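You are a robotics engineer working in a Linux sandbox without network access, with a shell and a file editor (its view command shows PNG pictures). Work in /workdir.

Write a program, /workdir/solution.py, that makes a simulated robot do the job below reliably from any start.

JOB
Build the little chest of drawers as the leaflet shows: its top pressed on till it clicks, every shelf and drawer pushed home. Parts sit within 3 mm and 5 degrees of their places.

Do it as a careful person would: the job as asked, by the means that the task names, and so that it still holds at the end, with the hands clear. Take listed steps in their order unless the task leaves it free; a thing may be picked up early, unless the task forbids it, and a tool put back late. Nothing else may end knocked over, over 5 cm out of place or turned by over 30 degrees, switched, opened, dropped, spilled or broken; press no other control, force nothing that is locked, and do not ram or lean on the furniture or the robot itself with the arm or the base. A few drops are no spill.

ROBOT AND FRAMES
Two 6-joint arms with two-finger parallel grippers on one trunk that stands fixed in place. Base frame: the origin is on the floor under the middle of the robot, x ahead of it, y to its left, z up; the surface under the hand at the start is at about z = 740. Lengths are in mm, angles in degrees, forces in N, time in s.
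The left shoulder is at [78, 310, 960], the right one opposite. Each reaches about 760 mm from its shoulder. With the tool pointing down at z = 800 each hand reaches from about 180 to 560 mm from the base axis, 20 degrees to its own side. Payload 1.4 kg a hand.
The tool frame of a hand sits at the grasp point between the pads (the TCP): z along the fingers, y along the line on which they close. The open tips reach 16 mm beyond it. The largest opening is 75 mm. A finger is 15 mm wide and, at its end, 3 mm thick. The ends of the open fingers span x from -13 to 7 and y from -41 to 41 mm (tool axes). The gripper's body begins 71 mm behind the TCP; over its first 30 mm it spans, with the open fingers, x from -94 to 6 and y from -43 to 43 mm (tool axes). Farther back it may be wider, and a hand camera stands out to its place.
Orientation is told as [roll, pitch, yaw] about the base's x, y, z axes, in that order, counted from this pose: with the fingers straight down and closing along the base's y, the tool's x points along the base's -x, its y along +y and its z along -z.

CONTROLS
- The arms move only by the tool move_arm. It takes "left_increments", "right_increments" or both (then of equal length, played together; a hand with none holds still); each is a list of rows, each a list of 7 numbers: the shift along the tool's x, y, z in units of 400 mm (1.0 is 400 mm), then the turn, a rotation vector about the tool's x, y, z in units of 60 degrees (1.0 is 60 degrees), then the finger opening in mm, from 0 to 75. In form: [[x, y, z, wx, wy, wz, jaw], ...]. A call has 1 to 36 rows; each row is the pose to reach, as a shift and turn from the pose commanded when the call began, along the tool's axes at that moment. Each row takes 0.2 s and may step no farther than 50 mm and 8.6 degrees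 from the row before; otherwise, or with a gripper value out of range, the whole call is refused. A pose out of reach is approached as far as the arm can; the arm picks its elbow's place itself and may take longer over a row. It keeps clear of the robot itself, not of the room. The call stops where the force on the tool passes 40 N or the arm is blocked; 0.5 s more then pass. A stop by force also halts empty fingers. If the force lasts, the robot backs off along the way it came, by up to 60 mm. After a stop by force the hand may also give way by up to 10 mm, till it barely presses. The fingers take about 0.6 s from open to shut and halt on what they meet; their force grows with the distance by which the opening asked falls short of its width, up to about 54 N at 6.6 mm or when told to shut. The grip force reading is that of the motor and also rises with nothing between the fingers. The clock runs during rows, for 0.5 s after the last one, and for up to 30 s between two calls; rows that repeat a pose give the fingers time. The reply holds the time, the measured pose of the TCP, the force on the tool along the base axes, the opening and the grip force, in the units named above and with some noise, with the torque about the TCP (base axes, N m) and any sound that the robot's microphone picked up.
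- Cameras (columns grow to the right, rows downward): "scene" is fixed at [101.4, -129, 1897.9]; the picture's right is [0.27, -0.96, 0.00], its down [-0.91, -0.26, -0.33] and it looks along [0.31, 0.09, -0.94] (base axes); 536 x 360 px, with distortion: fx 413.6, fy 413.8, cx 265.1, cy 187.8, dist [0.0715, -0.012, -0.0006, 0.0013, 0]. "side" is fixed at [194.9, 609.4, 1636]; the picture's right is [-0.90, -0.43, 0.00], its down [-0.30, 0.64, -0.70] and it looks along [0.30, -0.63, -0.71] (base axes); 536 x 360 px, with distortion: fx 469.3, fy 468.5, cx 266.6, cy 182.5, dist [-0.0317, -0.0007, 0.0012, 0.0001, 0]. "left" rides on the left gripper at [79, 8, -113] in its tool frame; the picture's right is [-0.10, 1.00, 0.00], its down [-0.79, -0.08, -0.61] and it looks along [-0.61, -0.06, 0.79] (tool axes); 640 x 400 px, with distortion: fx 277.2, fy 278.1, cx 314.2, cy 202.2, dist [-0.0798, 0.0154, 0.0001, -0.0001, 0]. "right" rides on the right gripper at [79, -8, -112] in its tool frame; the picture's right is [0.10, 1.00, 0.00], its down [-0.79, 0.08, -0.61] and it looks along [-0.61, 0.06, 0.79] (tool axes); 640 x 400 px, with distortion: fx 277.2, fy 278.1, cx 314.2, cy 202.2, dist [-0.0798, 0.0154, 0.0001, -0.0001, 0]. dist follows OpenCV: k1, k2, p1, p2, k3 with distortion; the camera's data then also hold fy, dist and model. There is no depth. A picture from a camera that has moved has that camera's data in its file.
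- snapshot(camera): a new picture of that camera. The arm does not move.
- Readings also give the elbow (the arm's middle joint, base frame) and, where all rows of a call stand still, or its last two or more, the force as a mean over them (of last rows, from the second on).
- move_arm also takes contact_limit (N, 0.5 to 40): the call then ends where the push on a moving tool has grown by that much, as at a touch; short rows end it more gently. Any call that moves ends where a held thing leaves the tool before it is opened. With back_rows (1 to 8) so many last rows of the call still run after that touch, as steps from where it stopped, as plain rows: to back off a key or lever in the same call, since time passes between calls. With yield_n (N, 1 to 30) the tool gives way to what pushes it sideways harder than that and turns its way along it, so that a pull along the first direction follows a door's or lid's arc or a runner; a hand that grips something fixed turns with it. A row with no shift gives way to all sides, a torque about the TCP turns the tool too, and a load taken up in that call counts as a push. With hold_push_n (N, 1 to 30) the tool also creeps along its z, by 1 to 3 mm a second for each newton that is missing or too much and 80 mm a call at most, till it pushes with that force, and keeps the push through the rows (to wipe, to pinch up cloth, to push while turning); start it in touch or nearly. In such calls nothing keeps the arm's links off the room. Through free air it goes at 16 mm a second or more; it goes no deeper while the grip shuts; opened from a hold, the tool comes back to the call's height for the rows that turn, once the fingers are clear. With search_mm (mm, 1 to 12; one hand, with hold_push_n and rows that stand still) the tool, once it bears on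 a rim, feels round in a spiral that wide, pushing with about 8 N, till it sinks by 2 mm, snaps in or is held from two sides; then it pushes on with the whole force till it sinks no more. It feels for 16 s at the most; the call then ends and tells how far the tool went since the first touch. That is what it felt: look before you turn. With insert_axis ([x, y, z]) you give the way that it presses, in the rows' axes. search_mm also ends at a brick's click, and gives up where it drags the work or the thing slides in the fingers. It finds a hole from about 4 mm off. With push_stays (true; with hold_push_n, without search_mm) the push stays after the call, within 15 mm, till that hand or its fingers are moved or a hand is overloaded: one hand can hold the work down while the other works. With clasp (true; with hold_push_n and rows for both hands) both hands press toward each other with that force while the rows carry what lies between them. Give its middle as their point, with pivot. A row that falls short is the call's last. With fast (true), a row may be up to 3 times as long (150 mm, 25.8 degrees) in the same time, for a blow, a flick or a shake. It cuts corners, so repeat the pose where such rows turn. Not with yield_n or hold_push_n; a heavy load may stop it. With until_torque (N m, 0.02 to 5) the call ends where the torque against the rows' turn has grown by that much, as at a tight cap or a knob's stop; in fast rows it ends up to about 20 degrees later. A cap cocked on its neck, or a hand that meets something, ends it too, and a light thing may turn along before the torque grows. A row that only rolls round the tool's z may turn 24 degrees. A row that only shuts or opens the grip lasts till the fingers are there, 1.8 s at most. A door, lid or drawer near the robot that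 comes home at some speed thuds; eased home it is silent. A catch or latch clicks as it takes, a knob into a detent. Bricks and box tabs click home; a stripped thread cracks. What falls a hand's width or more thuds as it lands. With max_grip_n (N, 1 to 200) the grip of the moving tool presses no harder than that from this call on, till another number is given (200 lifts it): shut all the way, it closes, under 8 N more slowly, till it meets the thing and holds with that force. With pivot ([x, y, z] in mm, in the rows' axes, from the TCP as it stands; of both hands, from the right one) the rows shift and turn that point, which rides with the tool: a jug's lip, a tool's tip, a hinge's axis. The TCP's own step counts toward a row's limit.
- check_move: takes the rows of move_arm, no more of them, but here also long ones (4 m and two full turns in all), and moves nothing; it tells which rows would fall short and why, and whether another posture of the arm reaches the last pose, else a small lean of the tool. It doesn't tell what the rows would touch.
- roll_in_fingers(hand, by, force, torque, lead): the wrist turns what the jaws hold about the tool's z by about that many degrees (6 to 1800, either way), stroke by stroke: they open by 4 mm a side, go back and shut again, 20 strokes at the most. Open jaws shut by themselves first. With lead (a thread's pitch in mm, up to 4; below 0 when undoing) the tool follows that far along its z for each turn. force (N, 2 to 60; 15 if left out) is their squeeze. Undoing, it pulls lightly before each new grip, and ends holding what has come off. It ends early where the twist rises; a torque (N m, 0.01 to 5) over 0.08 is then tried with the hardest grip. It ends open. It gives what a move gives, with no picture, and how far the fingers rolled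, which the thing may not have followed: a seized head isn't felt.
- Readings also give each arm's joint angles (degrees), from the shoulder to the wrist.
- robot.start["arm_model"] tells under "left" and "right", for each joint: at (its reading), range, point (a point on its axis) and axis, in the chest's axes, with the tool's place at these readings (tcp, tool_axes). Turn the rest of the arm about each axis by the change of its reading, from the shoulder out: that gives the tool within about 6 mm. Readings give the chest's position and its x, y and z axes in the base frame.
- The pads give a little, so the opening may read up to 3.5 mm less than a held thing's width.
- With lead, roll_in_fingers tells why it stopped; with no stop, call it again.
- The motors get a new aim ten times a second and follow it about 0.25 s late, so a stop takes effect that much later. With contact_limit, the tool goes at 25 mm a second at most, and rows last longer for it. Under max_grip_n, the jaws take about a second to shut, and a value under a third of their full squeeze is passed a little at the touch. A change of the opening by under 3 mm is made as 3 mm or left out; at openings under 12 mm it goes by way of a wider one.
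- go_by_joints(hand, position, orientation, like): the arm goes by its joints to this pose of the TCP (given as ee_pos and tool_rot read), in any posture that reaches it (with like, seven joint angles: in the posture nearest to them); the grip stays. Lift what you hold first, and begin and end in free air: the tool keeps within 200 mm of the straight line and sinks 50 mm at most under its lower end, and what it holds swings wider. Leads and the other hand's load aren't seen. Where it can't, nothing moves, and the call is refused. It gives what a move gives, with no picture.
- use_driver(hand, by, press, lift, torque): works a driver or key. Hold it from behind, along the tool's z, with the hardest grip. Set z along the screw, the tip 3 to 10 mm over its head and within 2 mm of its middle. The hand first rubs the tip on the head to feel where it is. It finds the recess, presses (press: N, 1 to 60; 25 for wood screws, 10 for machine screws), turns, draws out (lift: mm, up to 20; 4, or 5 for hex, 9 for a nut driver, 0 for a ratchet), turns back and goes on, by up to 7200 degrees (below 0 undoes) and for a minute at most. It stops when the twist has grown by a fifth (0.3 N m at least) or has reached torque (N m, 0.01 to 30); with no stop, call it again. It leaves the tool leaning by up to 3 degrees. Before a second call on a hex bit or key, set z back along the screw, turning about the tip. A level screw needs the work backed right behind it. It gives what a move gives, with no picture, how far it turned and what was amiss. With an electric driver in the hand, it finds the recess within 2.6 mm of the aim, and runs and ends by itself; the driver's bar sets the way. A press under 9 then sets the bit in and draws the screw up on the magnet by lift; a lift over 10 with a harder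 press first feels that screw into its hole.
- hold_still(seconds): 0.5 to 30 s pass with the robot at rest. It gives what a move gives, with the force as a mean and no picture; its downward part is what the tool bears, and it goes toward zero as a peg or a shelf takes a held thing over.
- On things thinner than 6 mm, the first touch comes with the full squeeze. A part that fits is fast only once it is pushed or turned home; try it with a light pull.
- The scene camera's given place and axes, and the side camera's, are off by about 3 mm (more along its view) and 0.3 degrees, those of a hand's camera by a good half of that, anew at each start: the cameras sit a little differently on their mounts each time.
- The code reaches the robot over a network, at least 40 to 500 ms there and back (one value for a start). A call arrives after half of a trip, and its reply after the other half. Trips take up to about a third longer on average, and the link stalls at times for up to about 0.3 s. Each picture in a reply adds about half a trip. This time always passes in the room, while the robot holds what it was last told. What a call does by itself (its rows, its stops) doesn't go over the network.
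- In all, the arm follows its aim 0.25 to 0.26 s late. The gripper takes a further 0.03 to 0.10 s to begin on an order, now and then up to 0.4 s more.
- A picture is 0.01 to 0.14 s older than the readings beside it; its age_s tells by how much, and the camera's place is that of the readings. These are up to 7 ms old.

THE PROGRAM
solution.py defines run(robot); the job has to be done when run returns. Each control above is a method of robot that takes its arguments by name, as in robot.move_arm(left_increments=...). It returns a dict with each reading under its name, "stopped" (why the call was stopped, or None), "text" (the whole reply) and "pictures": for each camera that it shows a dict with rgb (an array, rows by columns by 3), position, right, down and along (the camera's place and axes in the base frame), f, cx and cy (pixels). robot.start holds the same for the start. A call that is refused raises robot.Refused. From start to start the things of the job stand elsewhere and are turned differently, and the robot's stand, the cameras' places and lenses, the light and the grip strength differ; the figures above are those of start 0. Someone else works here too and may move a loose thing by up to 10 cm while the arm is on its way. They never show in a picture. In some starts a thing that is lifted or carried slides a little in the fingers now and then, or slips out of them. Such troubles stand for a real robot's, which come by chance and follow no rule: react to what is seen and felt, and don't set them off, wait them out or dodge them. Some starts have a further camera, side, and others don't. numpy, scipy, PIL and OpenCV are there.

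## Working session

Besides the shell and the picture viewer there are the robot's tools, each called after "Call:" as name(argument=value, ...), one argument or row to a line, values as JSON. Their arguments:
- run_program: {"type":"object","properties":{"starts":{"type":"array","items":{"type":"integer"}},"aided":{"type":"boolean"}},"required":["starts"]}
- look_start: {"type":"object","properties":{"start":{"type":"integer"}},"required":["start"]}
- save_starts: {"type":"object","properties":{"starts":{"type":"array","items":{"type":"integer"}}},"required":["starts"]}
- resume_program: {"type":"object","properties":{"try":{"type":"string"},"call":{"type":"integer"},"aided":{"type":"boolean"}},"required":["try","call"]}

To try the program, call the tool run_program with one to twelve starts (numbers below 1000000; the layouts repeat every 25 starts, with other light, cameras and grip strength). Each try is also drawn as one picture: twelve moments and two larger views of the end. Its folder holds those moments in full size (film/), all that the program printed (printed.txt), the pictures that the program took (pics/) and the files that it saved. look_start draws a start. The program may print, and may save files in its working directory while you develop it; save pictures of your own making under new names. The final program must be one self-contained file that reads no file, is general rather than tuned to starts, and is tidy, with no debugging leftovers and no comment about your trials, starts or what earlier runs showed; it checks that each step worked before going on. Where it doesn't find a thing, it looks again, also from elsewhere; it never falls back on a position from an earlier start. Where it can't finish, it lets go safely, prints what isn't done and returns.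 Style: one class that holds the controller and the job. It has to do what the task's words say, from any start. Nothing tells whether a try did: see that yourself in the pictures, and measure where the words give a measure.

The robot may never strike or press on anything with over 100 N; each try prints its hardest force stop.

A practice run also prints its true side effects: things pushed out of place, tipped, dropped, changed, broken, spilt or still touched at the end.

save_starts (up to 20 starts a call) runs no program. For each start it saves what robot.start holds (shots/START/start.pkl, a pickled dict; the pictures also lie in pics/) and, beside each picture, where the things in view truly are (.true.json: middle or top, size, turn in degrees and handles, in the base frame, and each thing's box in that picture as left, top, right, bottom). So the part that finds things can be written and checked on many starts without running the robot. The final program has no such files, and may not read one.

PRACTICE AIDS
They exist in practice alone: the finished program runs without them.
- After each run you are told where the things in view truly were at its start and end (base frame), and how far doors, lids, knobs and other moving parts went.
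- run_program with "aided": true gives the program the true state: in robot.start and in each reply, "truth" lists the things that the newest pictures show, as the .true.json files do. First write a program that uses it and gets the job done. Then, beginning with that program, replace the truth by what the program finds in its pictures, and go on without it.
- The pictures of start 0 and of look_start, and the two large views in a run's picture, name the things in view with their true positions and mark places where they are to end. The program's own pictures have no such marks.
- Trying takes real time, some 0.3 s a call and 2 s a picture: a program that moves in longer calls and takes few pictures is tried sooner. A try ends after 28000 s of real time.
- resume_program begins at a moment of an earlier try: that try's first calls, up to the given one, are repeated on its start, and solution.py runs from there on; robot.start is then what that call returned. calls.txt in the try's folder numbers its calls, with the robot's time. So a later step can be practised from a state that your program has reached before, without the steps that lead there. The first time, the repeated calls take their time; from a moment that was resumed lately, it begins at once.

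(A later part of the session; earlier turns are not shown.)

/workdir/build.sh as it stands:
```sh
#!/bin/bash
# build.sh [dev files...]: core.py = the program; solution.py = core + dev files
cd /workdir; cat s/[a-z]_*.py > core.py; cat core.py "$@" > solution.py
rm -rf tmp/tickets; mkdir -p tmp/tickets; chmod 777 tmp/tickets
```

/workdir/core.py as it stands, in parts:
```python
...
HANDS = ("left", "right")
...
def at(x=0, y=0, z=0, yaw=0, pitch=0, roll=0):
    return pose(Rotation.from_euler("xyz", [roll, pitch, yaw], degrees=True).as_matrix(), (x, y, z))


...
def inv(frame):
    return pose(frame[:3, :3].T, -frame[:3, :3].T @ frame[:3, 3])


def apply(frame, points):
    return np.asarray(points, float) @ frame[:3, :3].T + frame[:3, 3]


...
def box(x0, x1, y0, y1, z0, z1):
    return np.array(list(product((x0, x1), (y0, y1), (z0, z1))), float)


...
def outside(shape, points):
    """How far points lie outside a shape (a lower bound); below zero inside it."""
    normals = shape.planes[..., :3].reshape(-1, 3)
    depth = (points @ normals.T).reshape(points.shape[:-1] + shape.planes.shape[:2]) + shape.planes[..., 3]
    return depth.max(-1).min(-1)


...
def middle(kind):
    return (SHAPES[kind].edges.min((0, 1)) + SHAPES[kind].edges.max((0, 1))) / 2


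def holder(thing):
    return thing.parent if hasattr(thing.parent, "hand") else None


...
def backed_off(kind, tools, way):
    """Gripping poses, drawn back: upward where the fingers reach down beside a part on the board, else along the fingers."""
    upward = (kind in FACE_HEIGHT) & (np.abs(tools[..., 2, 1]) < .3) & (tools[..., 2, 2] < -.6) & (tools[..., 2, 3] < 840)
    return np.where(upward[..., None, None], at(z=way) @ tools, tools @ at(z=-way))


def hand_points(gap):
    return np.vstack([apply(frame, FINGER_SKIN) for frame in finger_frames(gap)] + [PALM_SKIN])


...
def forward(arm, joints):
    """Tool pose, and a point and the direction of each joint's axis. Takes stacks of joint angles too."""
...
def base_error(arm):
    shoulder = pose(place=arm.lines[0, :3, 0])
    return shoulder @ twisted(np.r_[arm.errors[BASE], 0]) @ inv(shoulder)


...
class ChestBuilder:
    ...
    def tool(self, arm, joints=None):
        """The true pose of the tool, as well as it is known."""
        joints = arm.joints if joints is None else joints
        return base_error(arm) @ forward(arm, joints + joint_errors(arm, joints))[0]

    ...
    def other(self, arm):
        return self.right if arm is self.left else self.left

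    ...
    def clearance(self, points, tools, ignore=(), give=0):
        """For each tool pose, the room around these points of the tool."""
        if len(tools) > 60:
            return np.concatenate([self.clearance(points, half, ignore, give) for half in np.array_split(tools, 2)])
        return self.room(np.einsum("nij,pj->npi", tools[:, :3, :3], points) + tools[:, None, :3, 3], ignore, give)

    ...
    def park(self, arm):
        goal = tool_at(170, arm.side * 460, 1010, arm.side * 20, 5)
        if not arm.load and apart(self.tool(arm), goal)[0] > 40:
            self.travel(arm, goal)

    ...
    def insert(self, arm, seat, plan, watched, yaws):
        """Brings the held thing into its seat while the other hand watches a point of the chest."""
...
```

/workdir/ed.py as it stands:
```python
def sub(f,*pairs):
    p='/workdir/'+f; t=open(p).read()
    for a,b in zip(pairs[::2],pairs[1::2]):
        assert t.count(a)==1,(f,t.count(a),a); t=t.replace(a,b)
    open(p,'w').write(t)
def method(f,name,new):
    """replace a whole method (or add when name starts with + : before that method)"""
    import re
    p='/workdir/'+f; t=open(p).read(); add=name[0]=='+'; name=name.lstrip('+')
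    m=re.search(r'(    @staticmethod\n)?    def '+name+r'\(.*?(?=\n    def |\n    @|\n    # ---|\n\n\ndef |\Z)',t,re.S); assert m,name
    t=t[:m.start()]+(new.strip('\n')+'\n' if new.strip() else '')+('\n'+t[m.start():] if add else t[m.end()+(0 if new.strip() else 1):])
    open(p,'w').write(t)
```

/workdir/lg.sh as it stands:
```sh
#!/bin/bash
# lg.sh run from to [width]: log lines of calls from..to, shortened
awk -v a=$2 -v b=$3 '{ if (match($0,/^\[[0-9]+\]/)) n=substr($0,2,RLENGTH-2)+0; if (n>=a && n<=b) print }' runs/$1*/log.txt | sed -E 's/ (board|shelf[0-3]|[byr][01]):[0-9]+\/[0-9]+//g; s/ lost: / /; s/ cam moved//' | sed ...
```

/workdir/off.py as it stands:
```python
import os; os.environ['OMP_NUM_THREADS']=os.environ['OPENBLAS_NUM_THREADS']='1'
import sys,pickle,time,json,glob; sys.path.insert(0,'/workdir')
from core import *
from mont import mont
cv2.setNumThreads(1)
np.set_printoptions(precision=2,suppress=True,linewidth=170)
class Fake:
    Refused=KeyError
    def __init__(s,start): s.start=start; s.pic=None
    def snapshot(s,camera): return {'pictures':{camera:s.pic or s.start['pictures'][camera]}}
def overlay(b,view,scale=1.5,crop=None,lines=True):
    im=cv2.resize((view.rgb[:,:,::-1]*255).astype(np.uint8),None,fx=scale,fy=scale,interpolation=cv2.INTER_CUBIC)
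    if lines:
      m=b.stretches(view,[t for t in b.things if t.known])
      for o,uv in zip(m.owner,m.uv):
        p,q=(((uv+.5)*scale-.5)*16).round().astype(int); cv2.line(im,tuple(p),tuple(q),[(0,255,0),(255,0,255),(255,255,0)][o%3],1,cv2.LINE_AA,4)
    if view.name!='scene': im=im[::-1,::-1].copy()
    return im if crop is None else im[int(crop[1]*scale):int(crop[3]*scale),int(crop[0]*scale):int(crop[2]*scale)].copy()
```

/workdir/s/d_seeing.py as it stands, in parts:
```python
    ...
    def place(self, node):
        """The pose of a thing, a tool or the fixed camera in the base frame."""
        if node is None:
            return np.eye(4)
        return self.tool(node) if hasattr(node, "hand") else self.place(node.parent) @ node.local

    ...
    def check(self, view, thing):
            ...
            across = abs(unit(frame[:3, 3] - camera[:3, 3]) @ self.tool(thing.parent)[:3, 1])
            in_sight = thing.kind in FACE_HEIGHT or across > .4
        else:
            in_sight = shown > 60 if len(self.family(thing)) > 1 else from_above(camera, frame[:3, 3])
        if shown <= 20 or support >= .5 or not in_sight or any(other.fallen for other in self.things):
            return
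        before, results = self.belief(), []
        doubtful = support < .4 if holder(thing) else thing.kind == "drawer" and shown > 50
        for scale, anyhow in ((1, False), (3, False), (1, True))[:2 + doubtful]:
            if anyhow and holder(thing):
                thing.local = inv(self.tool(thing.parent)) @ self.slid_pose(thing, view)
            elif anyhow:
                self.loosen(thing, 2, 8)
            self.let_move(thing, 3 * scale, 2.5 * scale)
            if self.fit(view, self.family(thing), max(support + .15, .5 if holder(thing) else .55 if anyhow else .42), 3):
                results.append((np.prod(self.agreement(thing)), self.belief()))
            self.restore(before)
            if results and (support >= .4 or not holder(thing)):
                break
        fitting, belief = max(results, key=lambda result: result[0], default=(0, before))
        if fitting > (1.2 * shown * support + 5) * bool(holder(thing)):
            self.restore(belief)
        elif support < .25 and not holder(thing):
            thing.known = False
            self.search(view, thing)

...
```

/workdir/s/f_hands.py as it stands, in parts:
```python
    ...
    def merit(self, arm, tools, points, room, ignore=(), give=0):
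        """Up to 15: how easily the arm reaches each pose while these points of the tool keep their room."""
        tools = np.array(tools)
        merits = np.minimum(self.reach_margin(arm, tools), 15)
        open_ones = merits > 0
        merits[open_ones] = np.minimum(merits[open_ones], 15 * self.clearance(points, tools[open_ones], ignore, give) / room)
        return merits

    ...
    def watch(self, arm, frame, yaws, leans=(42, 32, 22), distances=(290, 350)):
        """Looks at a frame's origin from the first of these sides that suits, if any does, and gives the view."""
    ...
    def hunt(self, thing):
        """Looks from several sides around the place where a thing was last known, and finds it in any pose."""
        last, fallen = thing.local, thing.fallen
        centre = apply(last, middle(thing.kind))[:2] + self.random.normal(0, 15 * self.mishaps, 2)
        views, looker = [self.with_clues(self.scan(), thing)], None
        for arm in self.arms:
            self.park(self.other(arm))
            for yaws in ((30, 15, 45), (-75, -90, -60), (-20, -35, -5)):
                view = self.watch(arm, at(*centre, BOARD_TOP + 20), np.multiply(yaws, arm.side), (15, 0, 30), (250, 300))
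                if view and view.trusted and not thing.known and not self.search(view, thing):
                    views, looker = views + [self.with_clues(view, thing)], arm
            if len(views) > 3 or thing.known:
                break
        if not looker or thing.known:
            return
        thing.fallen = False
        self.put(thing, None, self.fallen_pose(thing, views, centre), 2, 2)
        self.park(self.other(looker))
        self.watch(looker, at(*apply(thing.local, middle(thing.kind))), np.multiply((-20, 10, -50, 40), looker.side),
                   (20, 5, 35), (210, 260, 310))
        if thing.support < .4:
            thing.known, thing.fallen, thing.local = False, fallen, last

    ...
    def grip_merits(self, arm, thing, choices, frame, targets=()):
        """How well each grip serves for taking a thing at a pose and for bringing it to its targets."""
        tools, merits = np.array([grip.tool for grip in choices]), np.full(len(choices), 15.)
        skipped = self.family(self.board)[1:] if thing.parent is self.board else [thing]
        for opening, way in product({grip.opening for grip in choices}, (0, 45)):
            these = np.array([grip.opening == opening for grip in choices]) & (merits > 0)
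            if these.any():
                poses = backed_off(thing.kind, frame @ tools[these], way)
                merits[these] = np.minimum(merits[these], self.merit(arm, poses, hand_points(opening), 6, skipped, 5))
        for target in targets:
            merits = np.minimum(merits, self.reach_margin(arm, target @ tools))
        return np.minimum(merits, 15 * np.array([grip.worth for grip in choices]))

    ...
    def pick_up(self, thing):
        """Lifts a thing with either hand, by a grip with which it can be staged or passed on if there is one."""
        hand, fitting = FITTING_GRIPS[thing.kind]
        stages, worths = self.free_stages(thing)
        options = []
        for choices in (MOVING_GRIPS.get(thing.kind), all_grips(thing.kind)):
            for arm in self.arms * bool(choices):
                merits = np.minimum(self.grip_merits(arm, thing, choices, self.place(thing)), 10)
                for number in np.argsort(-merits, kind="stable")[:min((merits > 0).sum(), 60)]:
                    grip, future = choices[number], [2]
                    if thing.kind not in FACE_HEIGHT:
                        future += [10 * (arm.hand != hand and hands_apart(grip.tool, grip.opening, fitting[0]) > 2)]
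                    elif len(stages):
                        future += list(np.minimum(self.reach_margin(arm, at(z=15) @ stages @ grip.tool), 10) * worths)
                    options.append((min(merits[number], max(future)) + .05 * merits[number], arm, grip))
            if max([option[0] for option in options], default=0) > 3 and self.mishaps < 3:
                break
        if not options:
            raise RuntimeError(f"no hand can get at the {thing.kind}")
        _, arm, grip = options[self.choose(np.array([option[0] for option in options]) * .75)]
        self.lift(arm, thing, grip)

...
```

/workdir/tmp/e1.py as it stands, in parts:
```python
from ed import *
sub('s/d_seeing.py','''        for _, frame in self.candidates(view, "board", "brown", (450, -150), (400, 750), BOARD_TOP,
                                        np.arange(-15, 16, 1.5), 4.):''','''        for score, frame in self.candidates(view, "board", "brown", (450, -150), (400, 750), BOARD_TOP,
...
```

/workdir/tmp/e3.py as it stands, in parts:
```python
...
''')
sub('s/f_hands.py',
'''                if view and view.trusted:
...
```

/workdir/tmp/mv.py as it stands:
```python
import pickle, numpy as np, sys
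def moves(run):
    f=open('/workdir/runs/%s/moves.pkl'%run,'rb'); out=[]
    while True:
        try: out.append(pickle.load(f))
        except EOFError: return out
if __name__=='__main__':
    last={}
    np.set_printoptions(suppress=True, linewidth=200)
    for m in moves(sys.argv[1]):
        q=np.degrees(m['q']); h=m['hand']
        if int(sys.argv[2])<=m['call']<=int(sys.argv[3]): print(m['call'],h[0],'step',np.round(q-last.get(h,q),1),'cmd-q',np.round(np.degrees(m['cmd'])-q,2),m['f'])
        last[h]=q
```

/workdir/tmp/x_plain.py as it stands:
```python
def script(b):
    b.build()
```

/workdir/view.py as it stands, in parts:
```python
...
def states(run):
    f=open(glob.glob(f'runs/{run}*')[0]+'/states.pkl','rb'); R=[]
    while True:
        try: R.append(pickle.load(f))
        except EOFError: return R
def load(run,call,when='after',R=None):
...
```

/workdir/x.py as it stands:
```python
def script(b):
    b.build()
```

View /workdir/tmp/a.png

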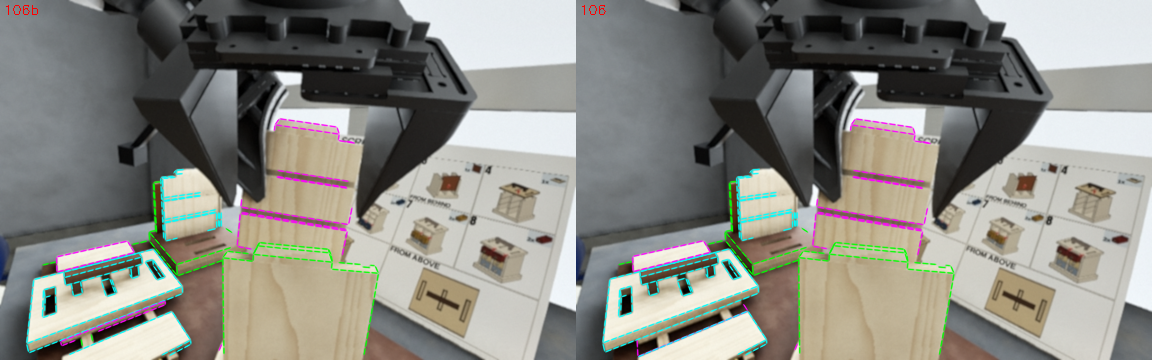

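```bash
cd /workdir && cat > tmp/e2.py <<'EOF'
from ed import *
sub('s/d_seeing.py','''        for scale, anyhow in ((1, False), (3, False), (1, True))[:2 + doubtful]:
''','''        for scale, anyhow in ((1, False), (3, False), (1, True))[:2 + doubtful if holder(thing) or shown > 35 else 1]:
''','''        if fitting > (1.2 * shown * support + 5) * bool(holder(thing)):''','''        if fitting > 1.2 * shown * support + 5:''')
sub('s/f_hands.py','''        self.park(self.other(looker))
        self.watch(looker, at(*apply(thing.local, middle(thing.kind))), np.multiply((-20, 10, -50, 40), looker.side),
                   (20, 5, 35), (210, 260, 310))
''','''        self.look_down_on(looker, thing)
''','''        if not options:
            raise RuntimeError(f"no hand''','''        if not options:
            for arm in self.arms:
                self.look_down_on(arm, thing)
            raise RuntimeError(f"no hand''')
method('s/f_hands.py','+scan','''
    def look_down_on(self, arm, thing):
        self.park(self.other(arm))
        self.watch(arm, at(*apply(self.place(thing), middle(thing.kind))), np.multiply((-20, 10, -50, 40), arm.side),
                   (20, 5, 35), (210, 260, 310))
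''')
EOF
PYTHONPATH=$PYTHONPATH:. python tmp/e2.py; grep -n "check the chest" runs/030_start2093/log.txt; awk '/check the chest/{f=1} f' runs/030_start2093/log.txt | cut -c1-260 | grep -v "route\|settle" | head -40
```

```text
1060:[886] STEP check the chest
[886] STEP check the chest
[889] look l  cam moved 0.8 0.19 board:13/69 plint:36/67 top:81/65 right:32/82 divid:43/71 left:47/74 shelf0:14/57 shelf1:18/64 shelf2:14/64 shelf3:18/78 b0:18/38 b1:20/31 y0:21/69 y1:24/45 r0:13/73 r1:14/74 lost: 0.1s
[892] look r  cam moved 0.5 0.05 board:86/74 plint:35/72 top:99/61 right:46/28 divid:37/67 left:24/79 shelf0:12/46 shelf1:11/47 shelf2:14/73 shelf3:10/59 b0:17/26 b1:13/28 y0:18/45 y1:13/52 r0:12/72 r1:8/73 lost: 0.1s
[892]   offset shelf0 [0.3, -0.0, -0.1]
[892]   offset shelf1 [0.2, 0.0, -0.1]
[892]   offset shelf2 [0.2, -0.0, -0.1]
[892]   offset shelf3 [0.5, -0.0, -0.2]
[892]   offset b0 [-0.5, 0.2, -0.0]
[892]   offset b1 [-0.4, -0.0, -0.2]
[894] look r  cam moved 1.5 0.25 board:130/74 plint:39/74 top:70/47 right:58/42 divid:6/60 shelf0:4/9 shelf1:4/55 shelf2:8/47 b0:13/28 y0:14/42 y1:6/53 r0:7/66 lost: 0.9s
[894]   offset b1 [-5.0, 0.0, -0.0]
[896] look l  cam moved 1.0 0.06 board:38/63 plint:41/83 right:27/87 divid:6/66 left:5/94 shelf0:10/57 shelf1:10/55 shelf3:10/54 b0:22/49 b1:15/76 y0:7/59 y1:10/53 lost: 0.1s
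[899]   touch 3.9 [3.8, -1.2, 0.3] seen -6.2
[900] look r  cam moved 1.2 0.18 board:107/77 plint:41/71 top:67/44 right:56/48 divid:7/50 shelf0:7/19 shelf1:1/50 shelf2:8/48 shelf3:2/43 b0:13/12 y0:14/42 y1:6/57 r0:6/68 lost: 0.9s
[900]   touch 3.5 [3.5, -1.5, 0.3] seen 3.9
[902] look l  cam moved 1.2 0.19 board:38/66 plint:39/79 right:25/89 divid:5/71 left:7/95 shelf0:8/64 shelf1:10/60 shelf3:10/65 b0:20/46 b1:15/73 y0:6/56 y1:10/52 r1:6/94 lost: 0.1s
[903] look r  cam moved 0.2 0.02 board:93/77 plint:45/75 top:67/45 right:56/46 divid:6/76 shelf0:5/5 shelf1:3/52 shelf2:8/43 shelf3:2/65 b0:13/27 b1:1/4 y0:14/44 y1:6/39 r0:6/73 lost: 0.1s
[903]   support b1 0.64
[903] PUSHED b1 9 [1.6, 0.1, 0.1] chest moved 0.6 0.2
[903]   offset y0 [-0.4, 0.1, 0.1]
[903]   offset y1 [-0.5, -0.1, 0.1]
[903]   offset r0 [1.8, -0.1, 0.4]
[903]   offset r1 [1.7, 0.3, 0.4]
[903] CHECKPOINT s19 real 1396 wait 1171 cpu 156
[905] CHECKPOINT end real 1401 wait 1174 cpu 157
[905] left base [-19.9, -6.8, 2.8] [0.1, -0.9] off [-0.2, 0.4, -0.4, -3.5, 0.1, -0.7] lash [-1.3, -0.2, -0.1, -0.2, -0.7, -0.2] mount [0.3, 2.4, -2.2] bias [-0.1, -0.2, -0.3, -0.2, 0.0, -0.1]
[905] right base [9.0, -2.1, -1.6] [-0.2, -1.0] off [-0.6, 0.4, 0.1, 2.8, -0.9, -5.5] lash [-0.7, -0.5, -0.1, -0.7, 0.1, -0.4] mount [-0.1, 1.5, -1.5] bias [0.0, 0.0, -0.0, -0.1, 0.0, 0.1]
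[905] board True [402.5, -55.7, 750.3] 1.31 knob 0.00
[905] plint True [494.8, -71.2, 750.1] -42.28 knob 0.00
[905] top True [494.5, -71.4, 905.1] -42.31 knob 0.00
[905] right True [451.4, -120.9, 774.0] -41.72 knob 0.00
[905] divid True [494.5, -71.4, 774.5] -42.35 knob 0.00
[905] left True [539.0, -22.6, 774.8] -42.00 knob 0.00
[905] back True [540.8, -113.1, 773.9] -42.23 knob 0.00
[905] shelf0 True [472.4, -95.6, 813.7] -42.27 knob 0.00
[905] shelf1 True [516.6, -46.4, 813.9] -42.27 knob 0.00
[905] shelf2 True [472.2, -95.5, 859.1] -42.25 knob 0.00
[905] shelf3 True [516.8, -46.8, 859.1] -42.21 knob 0.00
[905] b0 True [472.0, -94.9, 774.2] -42.38 knob 3.00
[905] b1 True [518.1, -47.7, 774.6] -42.33 knob 3.00
```

```bash
cd /workdir && ./lg.sh 030_start2067 625 650 200 | grep -v "route" | cut -c1-200
```

```text
[625] look l  0.9 0.12 plint:33/83 top:23/48 right:18/78 divid:17/70 left:48/70 back:3/4 0.2s
[626] settle l 1 err [-0.4, -0.0, 1.2] [-0.2, -0.1, -0.2]
[627]   touch -52.0 [-52.1, 2.1, 4.6] seen -70.7
[628] look r  0.3 0.07 plint:36/78 top:67/58 right:59/56 divid:3/70 left:4/61 0.1s
[628]   touch -52.2 [-52.3, 2.1, 4.6] seen -50.1
[629]   touch -33.1 [-33.2, 2.0, 4.7] seen -50.1
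[630] look r  0.1 0.02 plint:36/80 top:67/51 right:60/56 divid:3/50 left:4/46 0.1s
[630]   touch -33.2 [-33.2, 2.1, 4.7] seen -32.7
[631]   touch -15.2 [-15.4, 1.6, 2.3] seen -32.7
[632] look r  0.4 0.02 plint:40/78 top:68/58 right:60/57 divid:3/49 left:4/50 0.1s
[632]   touch -15.0 [-15.2, 1.9, 2.4] seen -13.8
[633]   touch 3.3 [3.1, 1.9, 1.5] seen -13.8
[634] look r  0.1 0.02 plint:38/81 top:68/61 right:60/52 divid:5/58 left:2/5 0.1s
[634]   touch 2.7 [2.5, 1.9, 1.5] seen 3.3
[636] look l  1.6 0.16 plint:43/75 top:25/37 right:21/67 divid:24/63 left:64/69 back:4/10 0.2s
[637] look r  0.1 0.02 plint:42/77 top:67/60 right:59/48 divid:14/57 left:9/58 0.1s
[637]   support y0 0.68
[637] PUSHED y0 14 [-0.2, 0.0, -0.2] chest moved 0.5 0.1
[637] CHECKPOINT s15 real 1042 wait 871 cpu 105
[637] STEP slide a yellow drawer in
[637] grip l y1 w 52 0.40 [3.0, 0.0, 6.8] [-0.5, 0.0, 0.9] at [370.3, -188.8, 786.9] 129.98 up [-0.0, 0.0, -1.0]
[640] look l  1.7 0.35 plint:50/75 top:57/54 right:21/65 divid:56/53 left:50/58 0.2s
[640] TROUBLE slide a yellow drawer in the drawer is not where it was
[640] grip l y1 w 52 1 [0.0, 0.0, 31.0] [-0.6, 0.0, -0.8] at [371.4, -188.0, 748.4] 129.73 up [-0.0, -0.0, 1.0]
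[642] look l  1.5 0.22 plint:48/81 top:52/45 right:27/58 divid:67/57 left:34/55 0.1s
[643] TROUBLE slide a yellow drawer in something holds the left arm up
[643] grip l y1 w 52 1 [30.0, -0.0, 31.0] [-0.6, 0.0, -0.8] at [371.4, -188.1, 748.3] 129.72 up [-0.0, -0.0, 1.0]
[645] look l  1.3 0.35 plint:45/52 top:43/57 right:18/38 divid:55/60 left:60/57 0.1s
[646] settle l 1 err [0.4, 0.5, 1.5] [0.1, 0.2, -0.1]
[647] look l  1.2 0.22 plint:32/61 top:36/49 right:10/35 divid:57/61 left:43/67 0.1s
[649] settle l 2 err [-0.9, -0.7, 0.8] [0.0, 0.1, -0.1]
[650] jaw l 0 51.40 53.00
```

```bash
cd /workdir && cat tmp/w7.py; PYTHONPATH=$PYTHONPATH:. python tmp/w7.py 030_start2067 638 646; ./lg.sh 030_start2067 637 646 200 | grep "route\|TEXT\|FORCE"; PYTHONPATH=$PYTHONPATH:. python tmp/w7.py 029_start2065 631 637
```

```text
import sys; sys.path.insert(0,'/workdir'); sys.path.insert(0,'/workdir/tmp')
from view import *
from mv import moves
run=sys.argv[1]; a,z=int(sys.argv[2]),int(sys.argv[3]); R=states(run)
c=max(s['call'] for s in R if s['call']<=a); b,v,s=load(run,c,R=R)
for m in moves(run):
    if a<=m['call']<=z:
        arm=b.arms[HANDS.index(m['hand'])]; T=b.tool(arm,m['q']); print(m['call'],m['hand'][0],(m['q']/DEG).round(),((m['cmd']-m['q'])/DEG).round(1),T[:3,3].round(),'cmd',(b.tool(arm,m['cmd'])[:3,3]-T[:3,3]).round(),m['f'],'room %.0f wrist %.0f body %.0f'%(b.clearance(hand_points(m['gap']),T[None])[0],b.wrist_gap(arm,m['q'][None])[0],body_gap(arm,m['q'][None])[0]))
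638 r [-51. -14. 108.  80.  87. -27.] [-0.7 -0.2 -0.7  0.4  0.5 -0.5] [ 171. -459. 1012.] cmd [-3. -3.  4.] [2.5, 0.5, -2.6] room 40 wrist 40 body 58
639 l [59. 53. 58. 38. 95. 11.] [ 0.8  1.5 -0.1 -2.7 -1.3 -1.4] [ 370. -175.  848.] cmd [ -4. -12. -10.] [-5.9, 12.0, 1.6] room 15 wrist 40 body 88
641 l [59. 46. 77. 14. 96. 10.] [ 0.8 -0.6  1.3 -1.1 -1.6 -0.6] [ 378. -186.  843.] cmd [-11.  -5.  -0.] [4.3, -4.9, 1.6] room 13 wrist 40 body 92
643 l [60. 46. 79.  9. 98. 10.] [ 0.   2.3  0.7 -0.3 -3.6 -0.3] [ 383. -191.  839.] cmd [-13.   2. -27.] [-4.0, 5.9, 6.3] room 10 wrist 40 body 94
644 l [60. 40. 89.  8. 95. 10.] [ 0.2 -1.1  1.  -0.7 -0.8  0.2] [ 353. -165.  838.] cmd [-4. -2.  6.] [2.6, -5.2, 0.3] room 27 wrist 40 body 69
646 l [60. 43. 90.  4. 95. 10.] [ 0.1 -0.1  0.4 -0.6  0.1  0.1] [ 353. -166.  811.] cmd [-0. -1.  0.] [0.2, -2.0, -2.2] room 8 wrist 40 body 69
[637] route r 2 [170.0, -460.0, 1010.0] 0.2s
[638] route l 3 [368.5, -186.5, 840.1] 0.3s
[640] route l 2 [371.2, -188.0, 839.4] 0.2s
[643] route l 2 [352.1, -165.0, 839.2] 0.2s
631 l [55. 43. 82. 15. 96. 17.] [ 0.3  1.1 -0.7  0.5  0.7  0.6] [ 388. -155.  847.] cmd [-1. -0. -7.] [-3.4, 6.1, 0.5] room 13 wrist 40 body 97
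633 l [55. 46. 84. 10. 96. 17.] [ 0.   0.3  0.1 -0.1 -0.2  0.1] [ 389. -155.  818.] cmd [-1.  0. -3.] [1.6, -1.3, 0.3] room 9 wrist 40 body 97
635 l [55. 47. 85.  3. 97. 17.] [-0.5  2.5  0.5  2.1 -1.3  0.1] [ 398. -168.  814.] cmd [ -9.  16. -32.] [-4.5, 2.6, 5.9] room 5 wrist 40 body 104
636 l [55. 44. 82. 15. 96. 17.] [-0.3 -1.  -0.4  0.6 -0.6 -0.2] [ 390. -154.  842.] cmd [ 2. -1. 11.] [4.0, -5.8, -3.5] room 10 wrist 40 body 98
637 l [55. 44. 82. 16. 96. 17.] [-0.4 -1.1  0.7  0.2 -0.6  0.2] [ 388. -151.  838.] cmd [0. 3. 6.] [2.7, -5.8, -1.4] room 13 wrist 40 body 96
```

```bash
cd /workdir && cat > tmp/w8.py <<'EOF'
# nearest thing to the hand at a move: w8.py RUN call
import sys; sys.path.insert(0,'/workdir'); sys.path.insert(0,'/workdir/tmp')
from view import *
from mv import moves
run=sys.argv[1]; a=int(sys.argv[2]); R=states(run)
c=max(s['call'] for s in R if s['call']<=a); b,v,s=load(run,c,R=R)
m=[m for m in moves(run) if m['call']==a][0]
arm=b.arms[HANDS.index(m['hand'])]; T=b.tool(arm,m['q']); P=hand_points(m['gap']); W=apply(T,P); out=[]
for t in b.things:
    d=outside(t.shape,apply(inv(b.place(t)),W)); i=d.argmin(); out.append((d[i],t.kind,P[i].round(),apply(inv(b.place(t)),W[i]).round()))
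for o in sorted(out,key=lambda o:o[0])[:4]: print('%.0f'%o[0],*o[1:])
_,pts,_=forward(arm,m['q']); print('joints in chest frame',apply(inv(b.plinth.local)@base_error(arm),pts[2:]).round().tolist(),'torque',m['t'],'f',m['f'])
for t in (b.top,):
    C=apply(inv(T)@b.place(t),box(-70,70,-84,84,12,12)[::2]); print('top corners in tool',C.round().tolist())
EOF
PYTHONPATH=$PYTHONPATH:. python tmp/w8.py 030_start2067 643;  PYTHONPATH=$PYTHONPATH:. python tmp/w8.py 029_start2065 635
```

```text
11 top [-40.  53. -38.] [-81. -82.  -6.]
16 right side [-25.  47. -13.] [-74. -22.  95.]
21 shelf [-32.  49. -23.] [-78. -51.  22.]
27 drawer [-32.  49. -23.] [-75. -53.  63.]
joints in chest frame [[-445.0, -77.0, 398.0], [-216.0, -129.0, 306.0], [-137.0, -147.0, 284.0], [-138.0, -141.0, 231.0]] torque [0.0, -0.52, 0.38] f [-4.0, 5.9, 6.3]
top corners in tool [[-61.0, 52.0, -44.0], [-54.0, 220.0, -43.0], [-162.0, 56.0, 53.0], [-155.0, 224.0, 53.0]]
5 top [-84.  24. -63.] [-75. -83.  15.]
12 drawer [ 8. 19. 15.] [ 68. -21.  50.]
16 right side [-22.  19.   2.] [-74. -22.  55.]
21 shelf [-14.  22.   5.] [-77. -51.   8.]
joints in chest frame [[-440.0, -58.0, 396.0], [-223.0, -98.0, 274.0], [-145.0, -113.0, 248.0], [-148.0, -108.0, 195.0]] torque [-0.19, -0.46, 0.12] f [-4.5, 2.6, 5.9]
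top corners in tool [[-86.0, 23.0, -58.0], [-92.0, 191.0, -51.0], [-185.0, 15.0, 41.0], [-191.0, 183.0, 48.0]]
```

```bash
cd /workdir && cat > tmp/e3.py <<'EOF'
from ed import *
sub('s/f_hands.py','''        for opening, way in product({grip.opening for grip in choices}, (0, 45)):
            these = np.array([grip.opening == opening for grip in choices]) & (merits > 0)
            if these.any():
                poses = backed_off(thing.kind, frame @ tools[these], way)
                merits[these] = np.minimum(merits[these], self.merit(arm, poses, hand_points(opening), 6, skipped, 5))
''','''        but_top = [other for other in self.things if other is not self.top or other is thing or not other.parent]
        for opening, way in product({grip.opening for grip in choices}, (0, 45)):
            these = np.array([grip.opening == opening for grip in choices]) & (merits > 0)
            if these.any():
                poses, points = backed_off(thing.kind, frame @ tools[these], way), hand_points(opening)
                merits[these] = np.min([merits[these], self.merit(arm, poses, points, 6, skipped, 5),
                                        3 + self.clearance(points, poses, but_top, 40) / 3], 0)
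''')
EOF
PYTHONPATH=$PYTHONPATH:. python tmp/e3.py; ./build.sh; cat tmp/t_plan3.py | head -60; (timeout 500 python tmp/t_plan3.py 17 7 > tmp/p1.txt 2>&1 &  timeout 500 python tmp/t_plan3.py 15 21 > tmp/p2.txt 2>&1; wait); cut -c1-400 tmp/p1.txt tmp/p2.txt
```

```text
import sys; sys.path.insert(0,'/workdir'); sys.path.insert(0,'/workdir/tmp')
from t_plan2 import *
def prep(n):
    b=world(n); b.mishaps=0
    for t in b.things: t.fallen=False; t.guided=False
    for a in b.arms: a.focus=np.zeros(3); a.in_step=True; a.width=0
    def follow(arm,path,tremor=None,push=None):
        arm.joints=np.array(path[-1]); arm.command=arm.joints.copy(); arm.gap=arm.jaw if not arm.load else arm.gap
    b.follow=follow
    b.look=lambda arm: None
    def set_jaw(arm,jaw,rows=4):
        arm.jaw=float(jaw); arm.gap=b._w if jaw==0 else jaw
    b.set_jaw=set_jaw
    g0=b.grasp
    def grasp(arm,thing,grip):
        b._w=grip.width-1
        k=[i for i,g in enumerate(FITTING_GRIPS.get(thing.kind,(0,PLINTH_GRIPS))[1]) if g is grip]
        k='F%d'%k[0] if k else [i for i,g in enumerate(all_grips(thing.kind)) if g is grip][0]
        b.log.append('%s%s%s%s'%(arm.hand[0],thing.kind[0],k,'H' if holder(thing) else ''))
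        g0(arm,thing,grip)
    b.grasp=grasp
    r0=b.route
    def route(arm,goal,points):
        t=time.process_time(); r=r0(arm,goal,points); b.rt.append((time.process_time()-t,len(r))); return r
    b.route=route
    b.log=[]; b.rt=[]
    b.heard=''
    def press(arm,f): b.heard='snap'
    b.press=press
    b.look_both=lambda arm,thing: 1.
    def verify(arm,thing,seat,tol): b.put(thing,b.plinth,seat,.4,.3)
    b.verify=verify
    t0=b.try_entry
    def try_entry(arm,seat,plan,sc):
        t0(arm,seat,plan,sc); b.settle(arm,b.chest()@seat@plan.goal@inv(arm.load.local),1,1); return True
    b.try_entry=try_entry
    for t in b.things: t.support=1
    return b
if __name__=='__main__':
  for n in map(int,sys.argv[1:]):
    b=prep(n); t0=time.time()
    b.put(b.top,None,b.board.local@at(80,177,0,-90),1,1)
    for a in b.arms: b.park(a)
    for name,step,*args in list(b.steps())[1:]:
        try: step(*args)
        except RuntimeError as e:
            b.log.append('!!%s: %s'%(name,e))
            break
        b.log.append('|')
    C=b.plinth.local
    print(n,'b',b.board.local[:2,3].astype(int),'site',(inv(b.board.local)@C)[:2,3].astype(int),round(heading(C)),''.join(b.log),'routes %d max %.1fs'%(len(b.rt),max(b.rt)[0]),'%.0fs'%(time.time()-t0),flush=True)
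17 b [ 465 -200] site [63 49] -45 ltF4|rpF0|lrF0|ldF0|llF0|lb0rbF0H|rtF2|lsF2|lsF2|lsF2|lsF2|rd4ldF0|rd0ldF0|ld47ldF0|rd1ldF0|rd1ldF0|rd0ldF0|| routes 101 max 9.2s 82s
7 b [415 -50] site [ 85 -10] -50 ltF0|rpF0|lrF0|ldF0|llF0|lb0rbF0H|rtF2|ls0lsF0|ls0lsF0|ls0lsF0|ls0lsF0|rd50ldF0|rd52ldF0|ld52ldF0|rd0ldF0|rd0ldF0|rd0ldF0|| routes 109 max 8.8s 75s
15 b [ 465 -200] site [63 49] -45 ltF4|rpF0|lrF0|ldF0|llF0|lb0rbF0H|rtF2|lsF2|lsF2|lsF2|lsF2|rd0ldF0|rd0ldF0|rd4ldF0|rd13ldF2|rd2ldF0|rd1ldF0|| routes 102 max 7.4s 77s
21 b [ 415 -100] site [75  9] -45 ltF0|rpF0|lrF0|ldF0|llF0|lb0rbF0H|rtF2|ls0lsF0|ls0lsF0|ls0lsF0|ls0lsF0|rd2ldF0|rd24ldF0|ldF0|rd0ldF0|rd0ldF0|rd6ldF0|| routes 107 max 6.5s 72s
```

```bash
cd /workdir; cp tmp/x_plain.py x.py; ./build.sh dev.py x.py; free -m | head -2
```

```text
               total        used        free      shared  buff/cache   available
Mem:            3984         413        3205          13         653        3571
```

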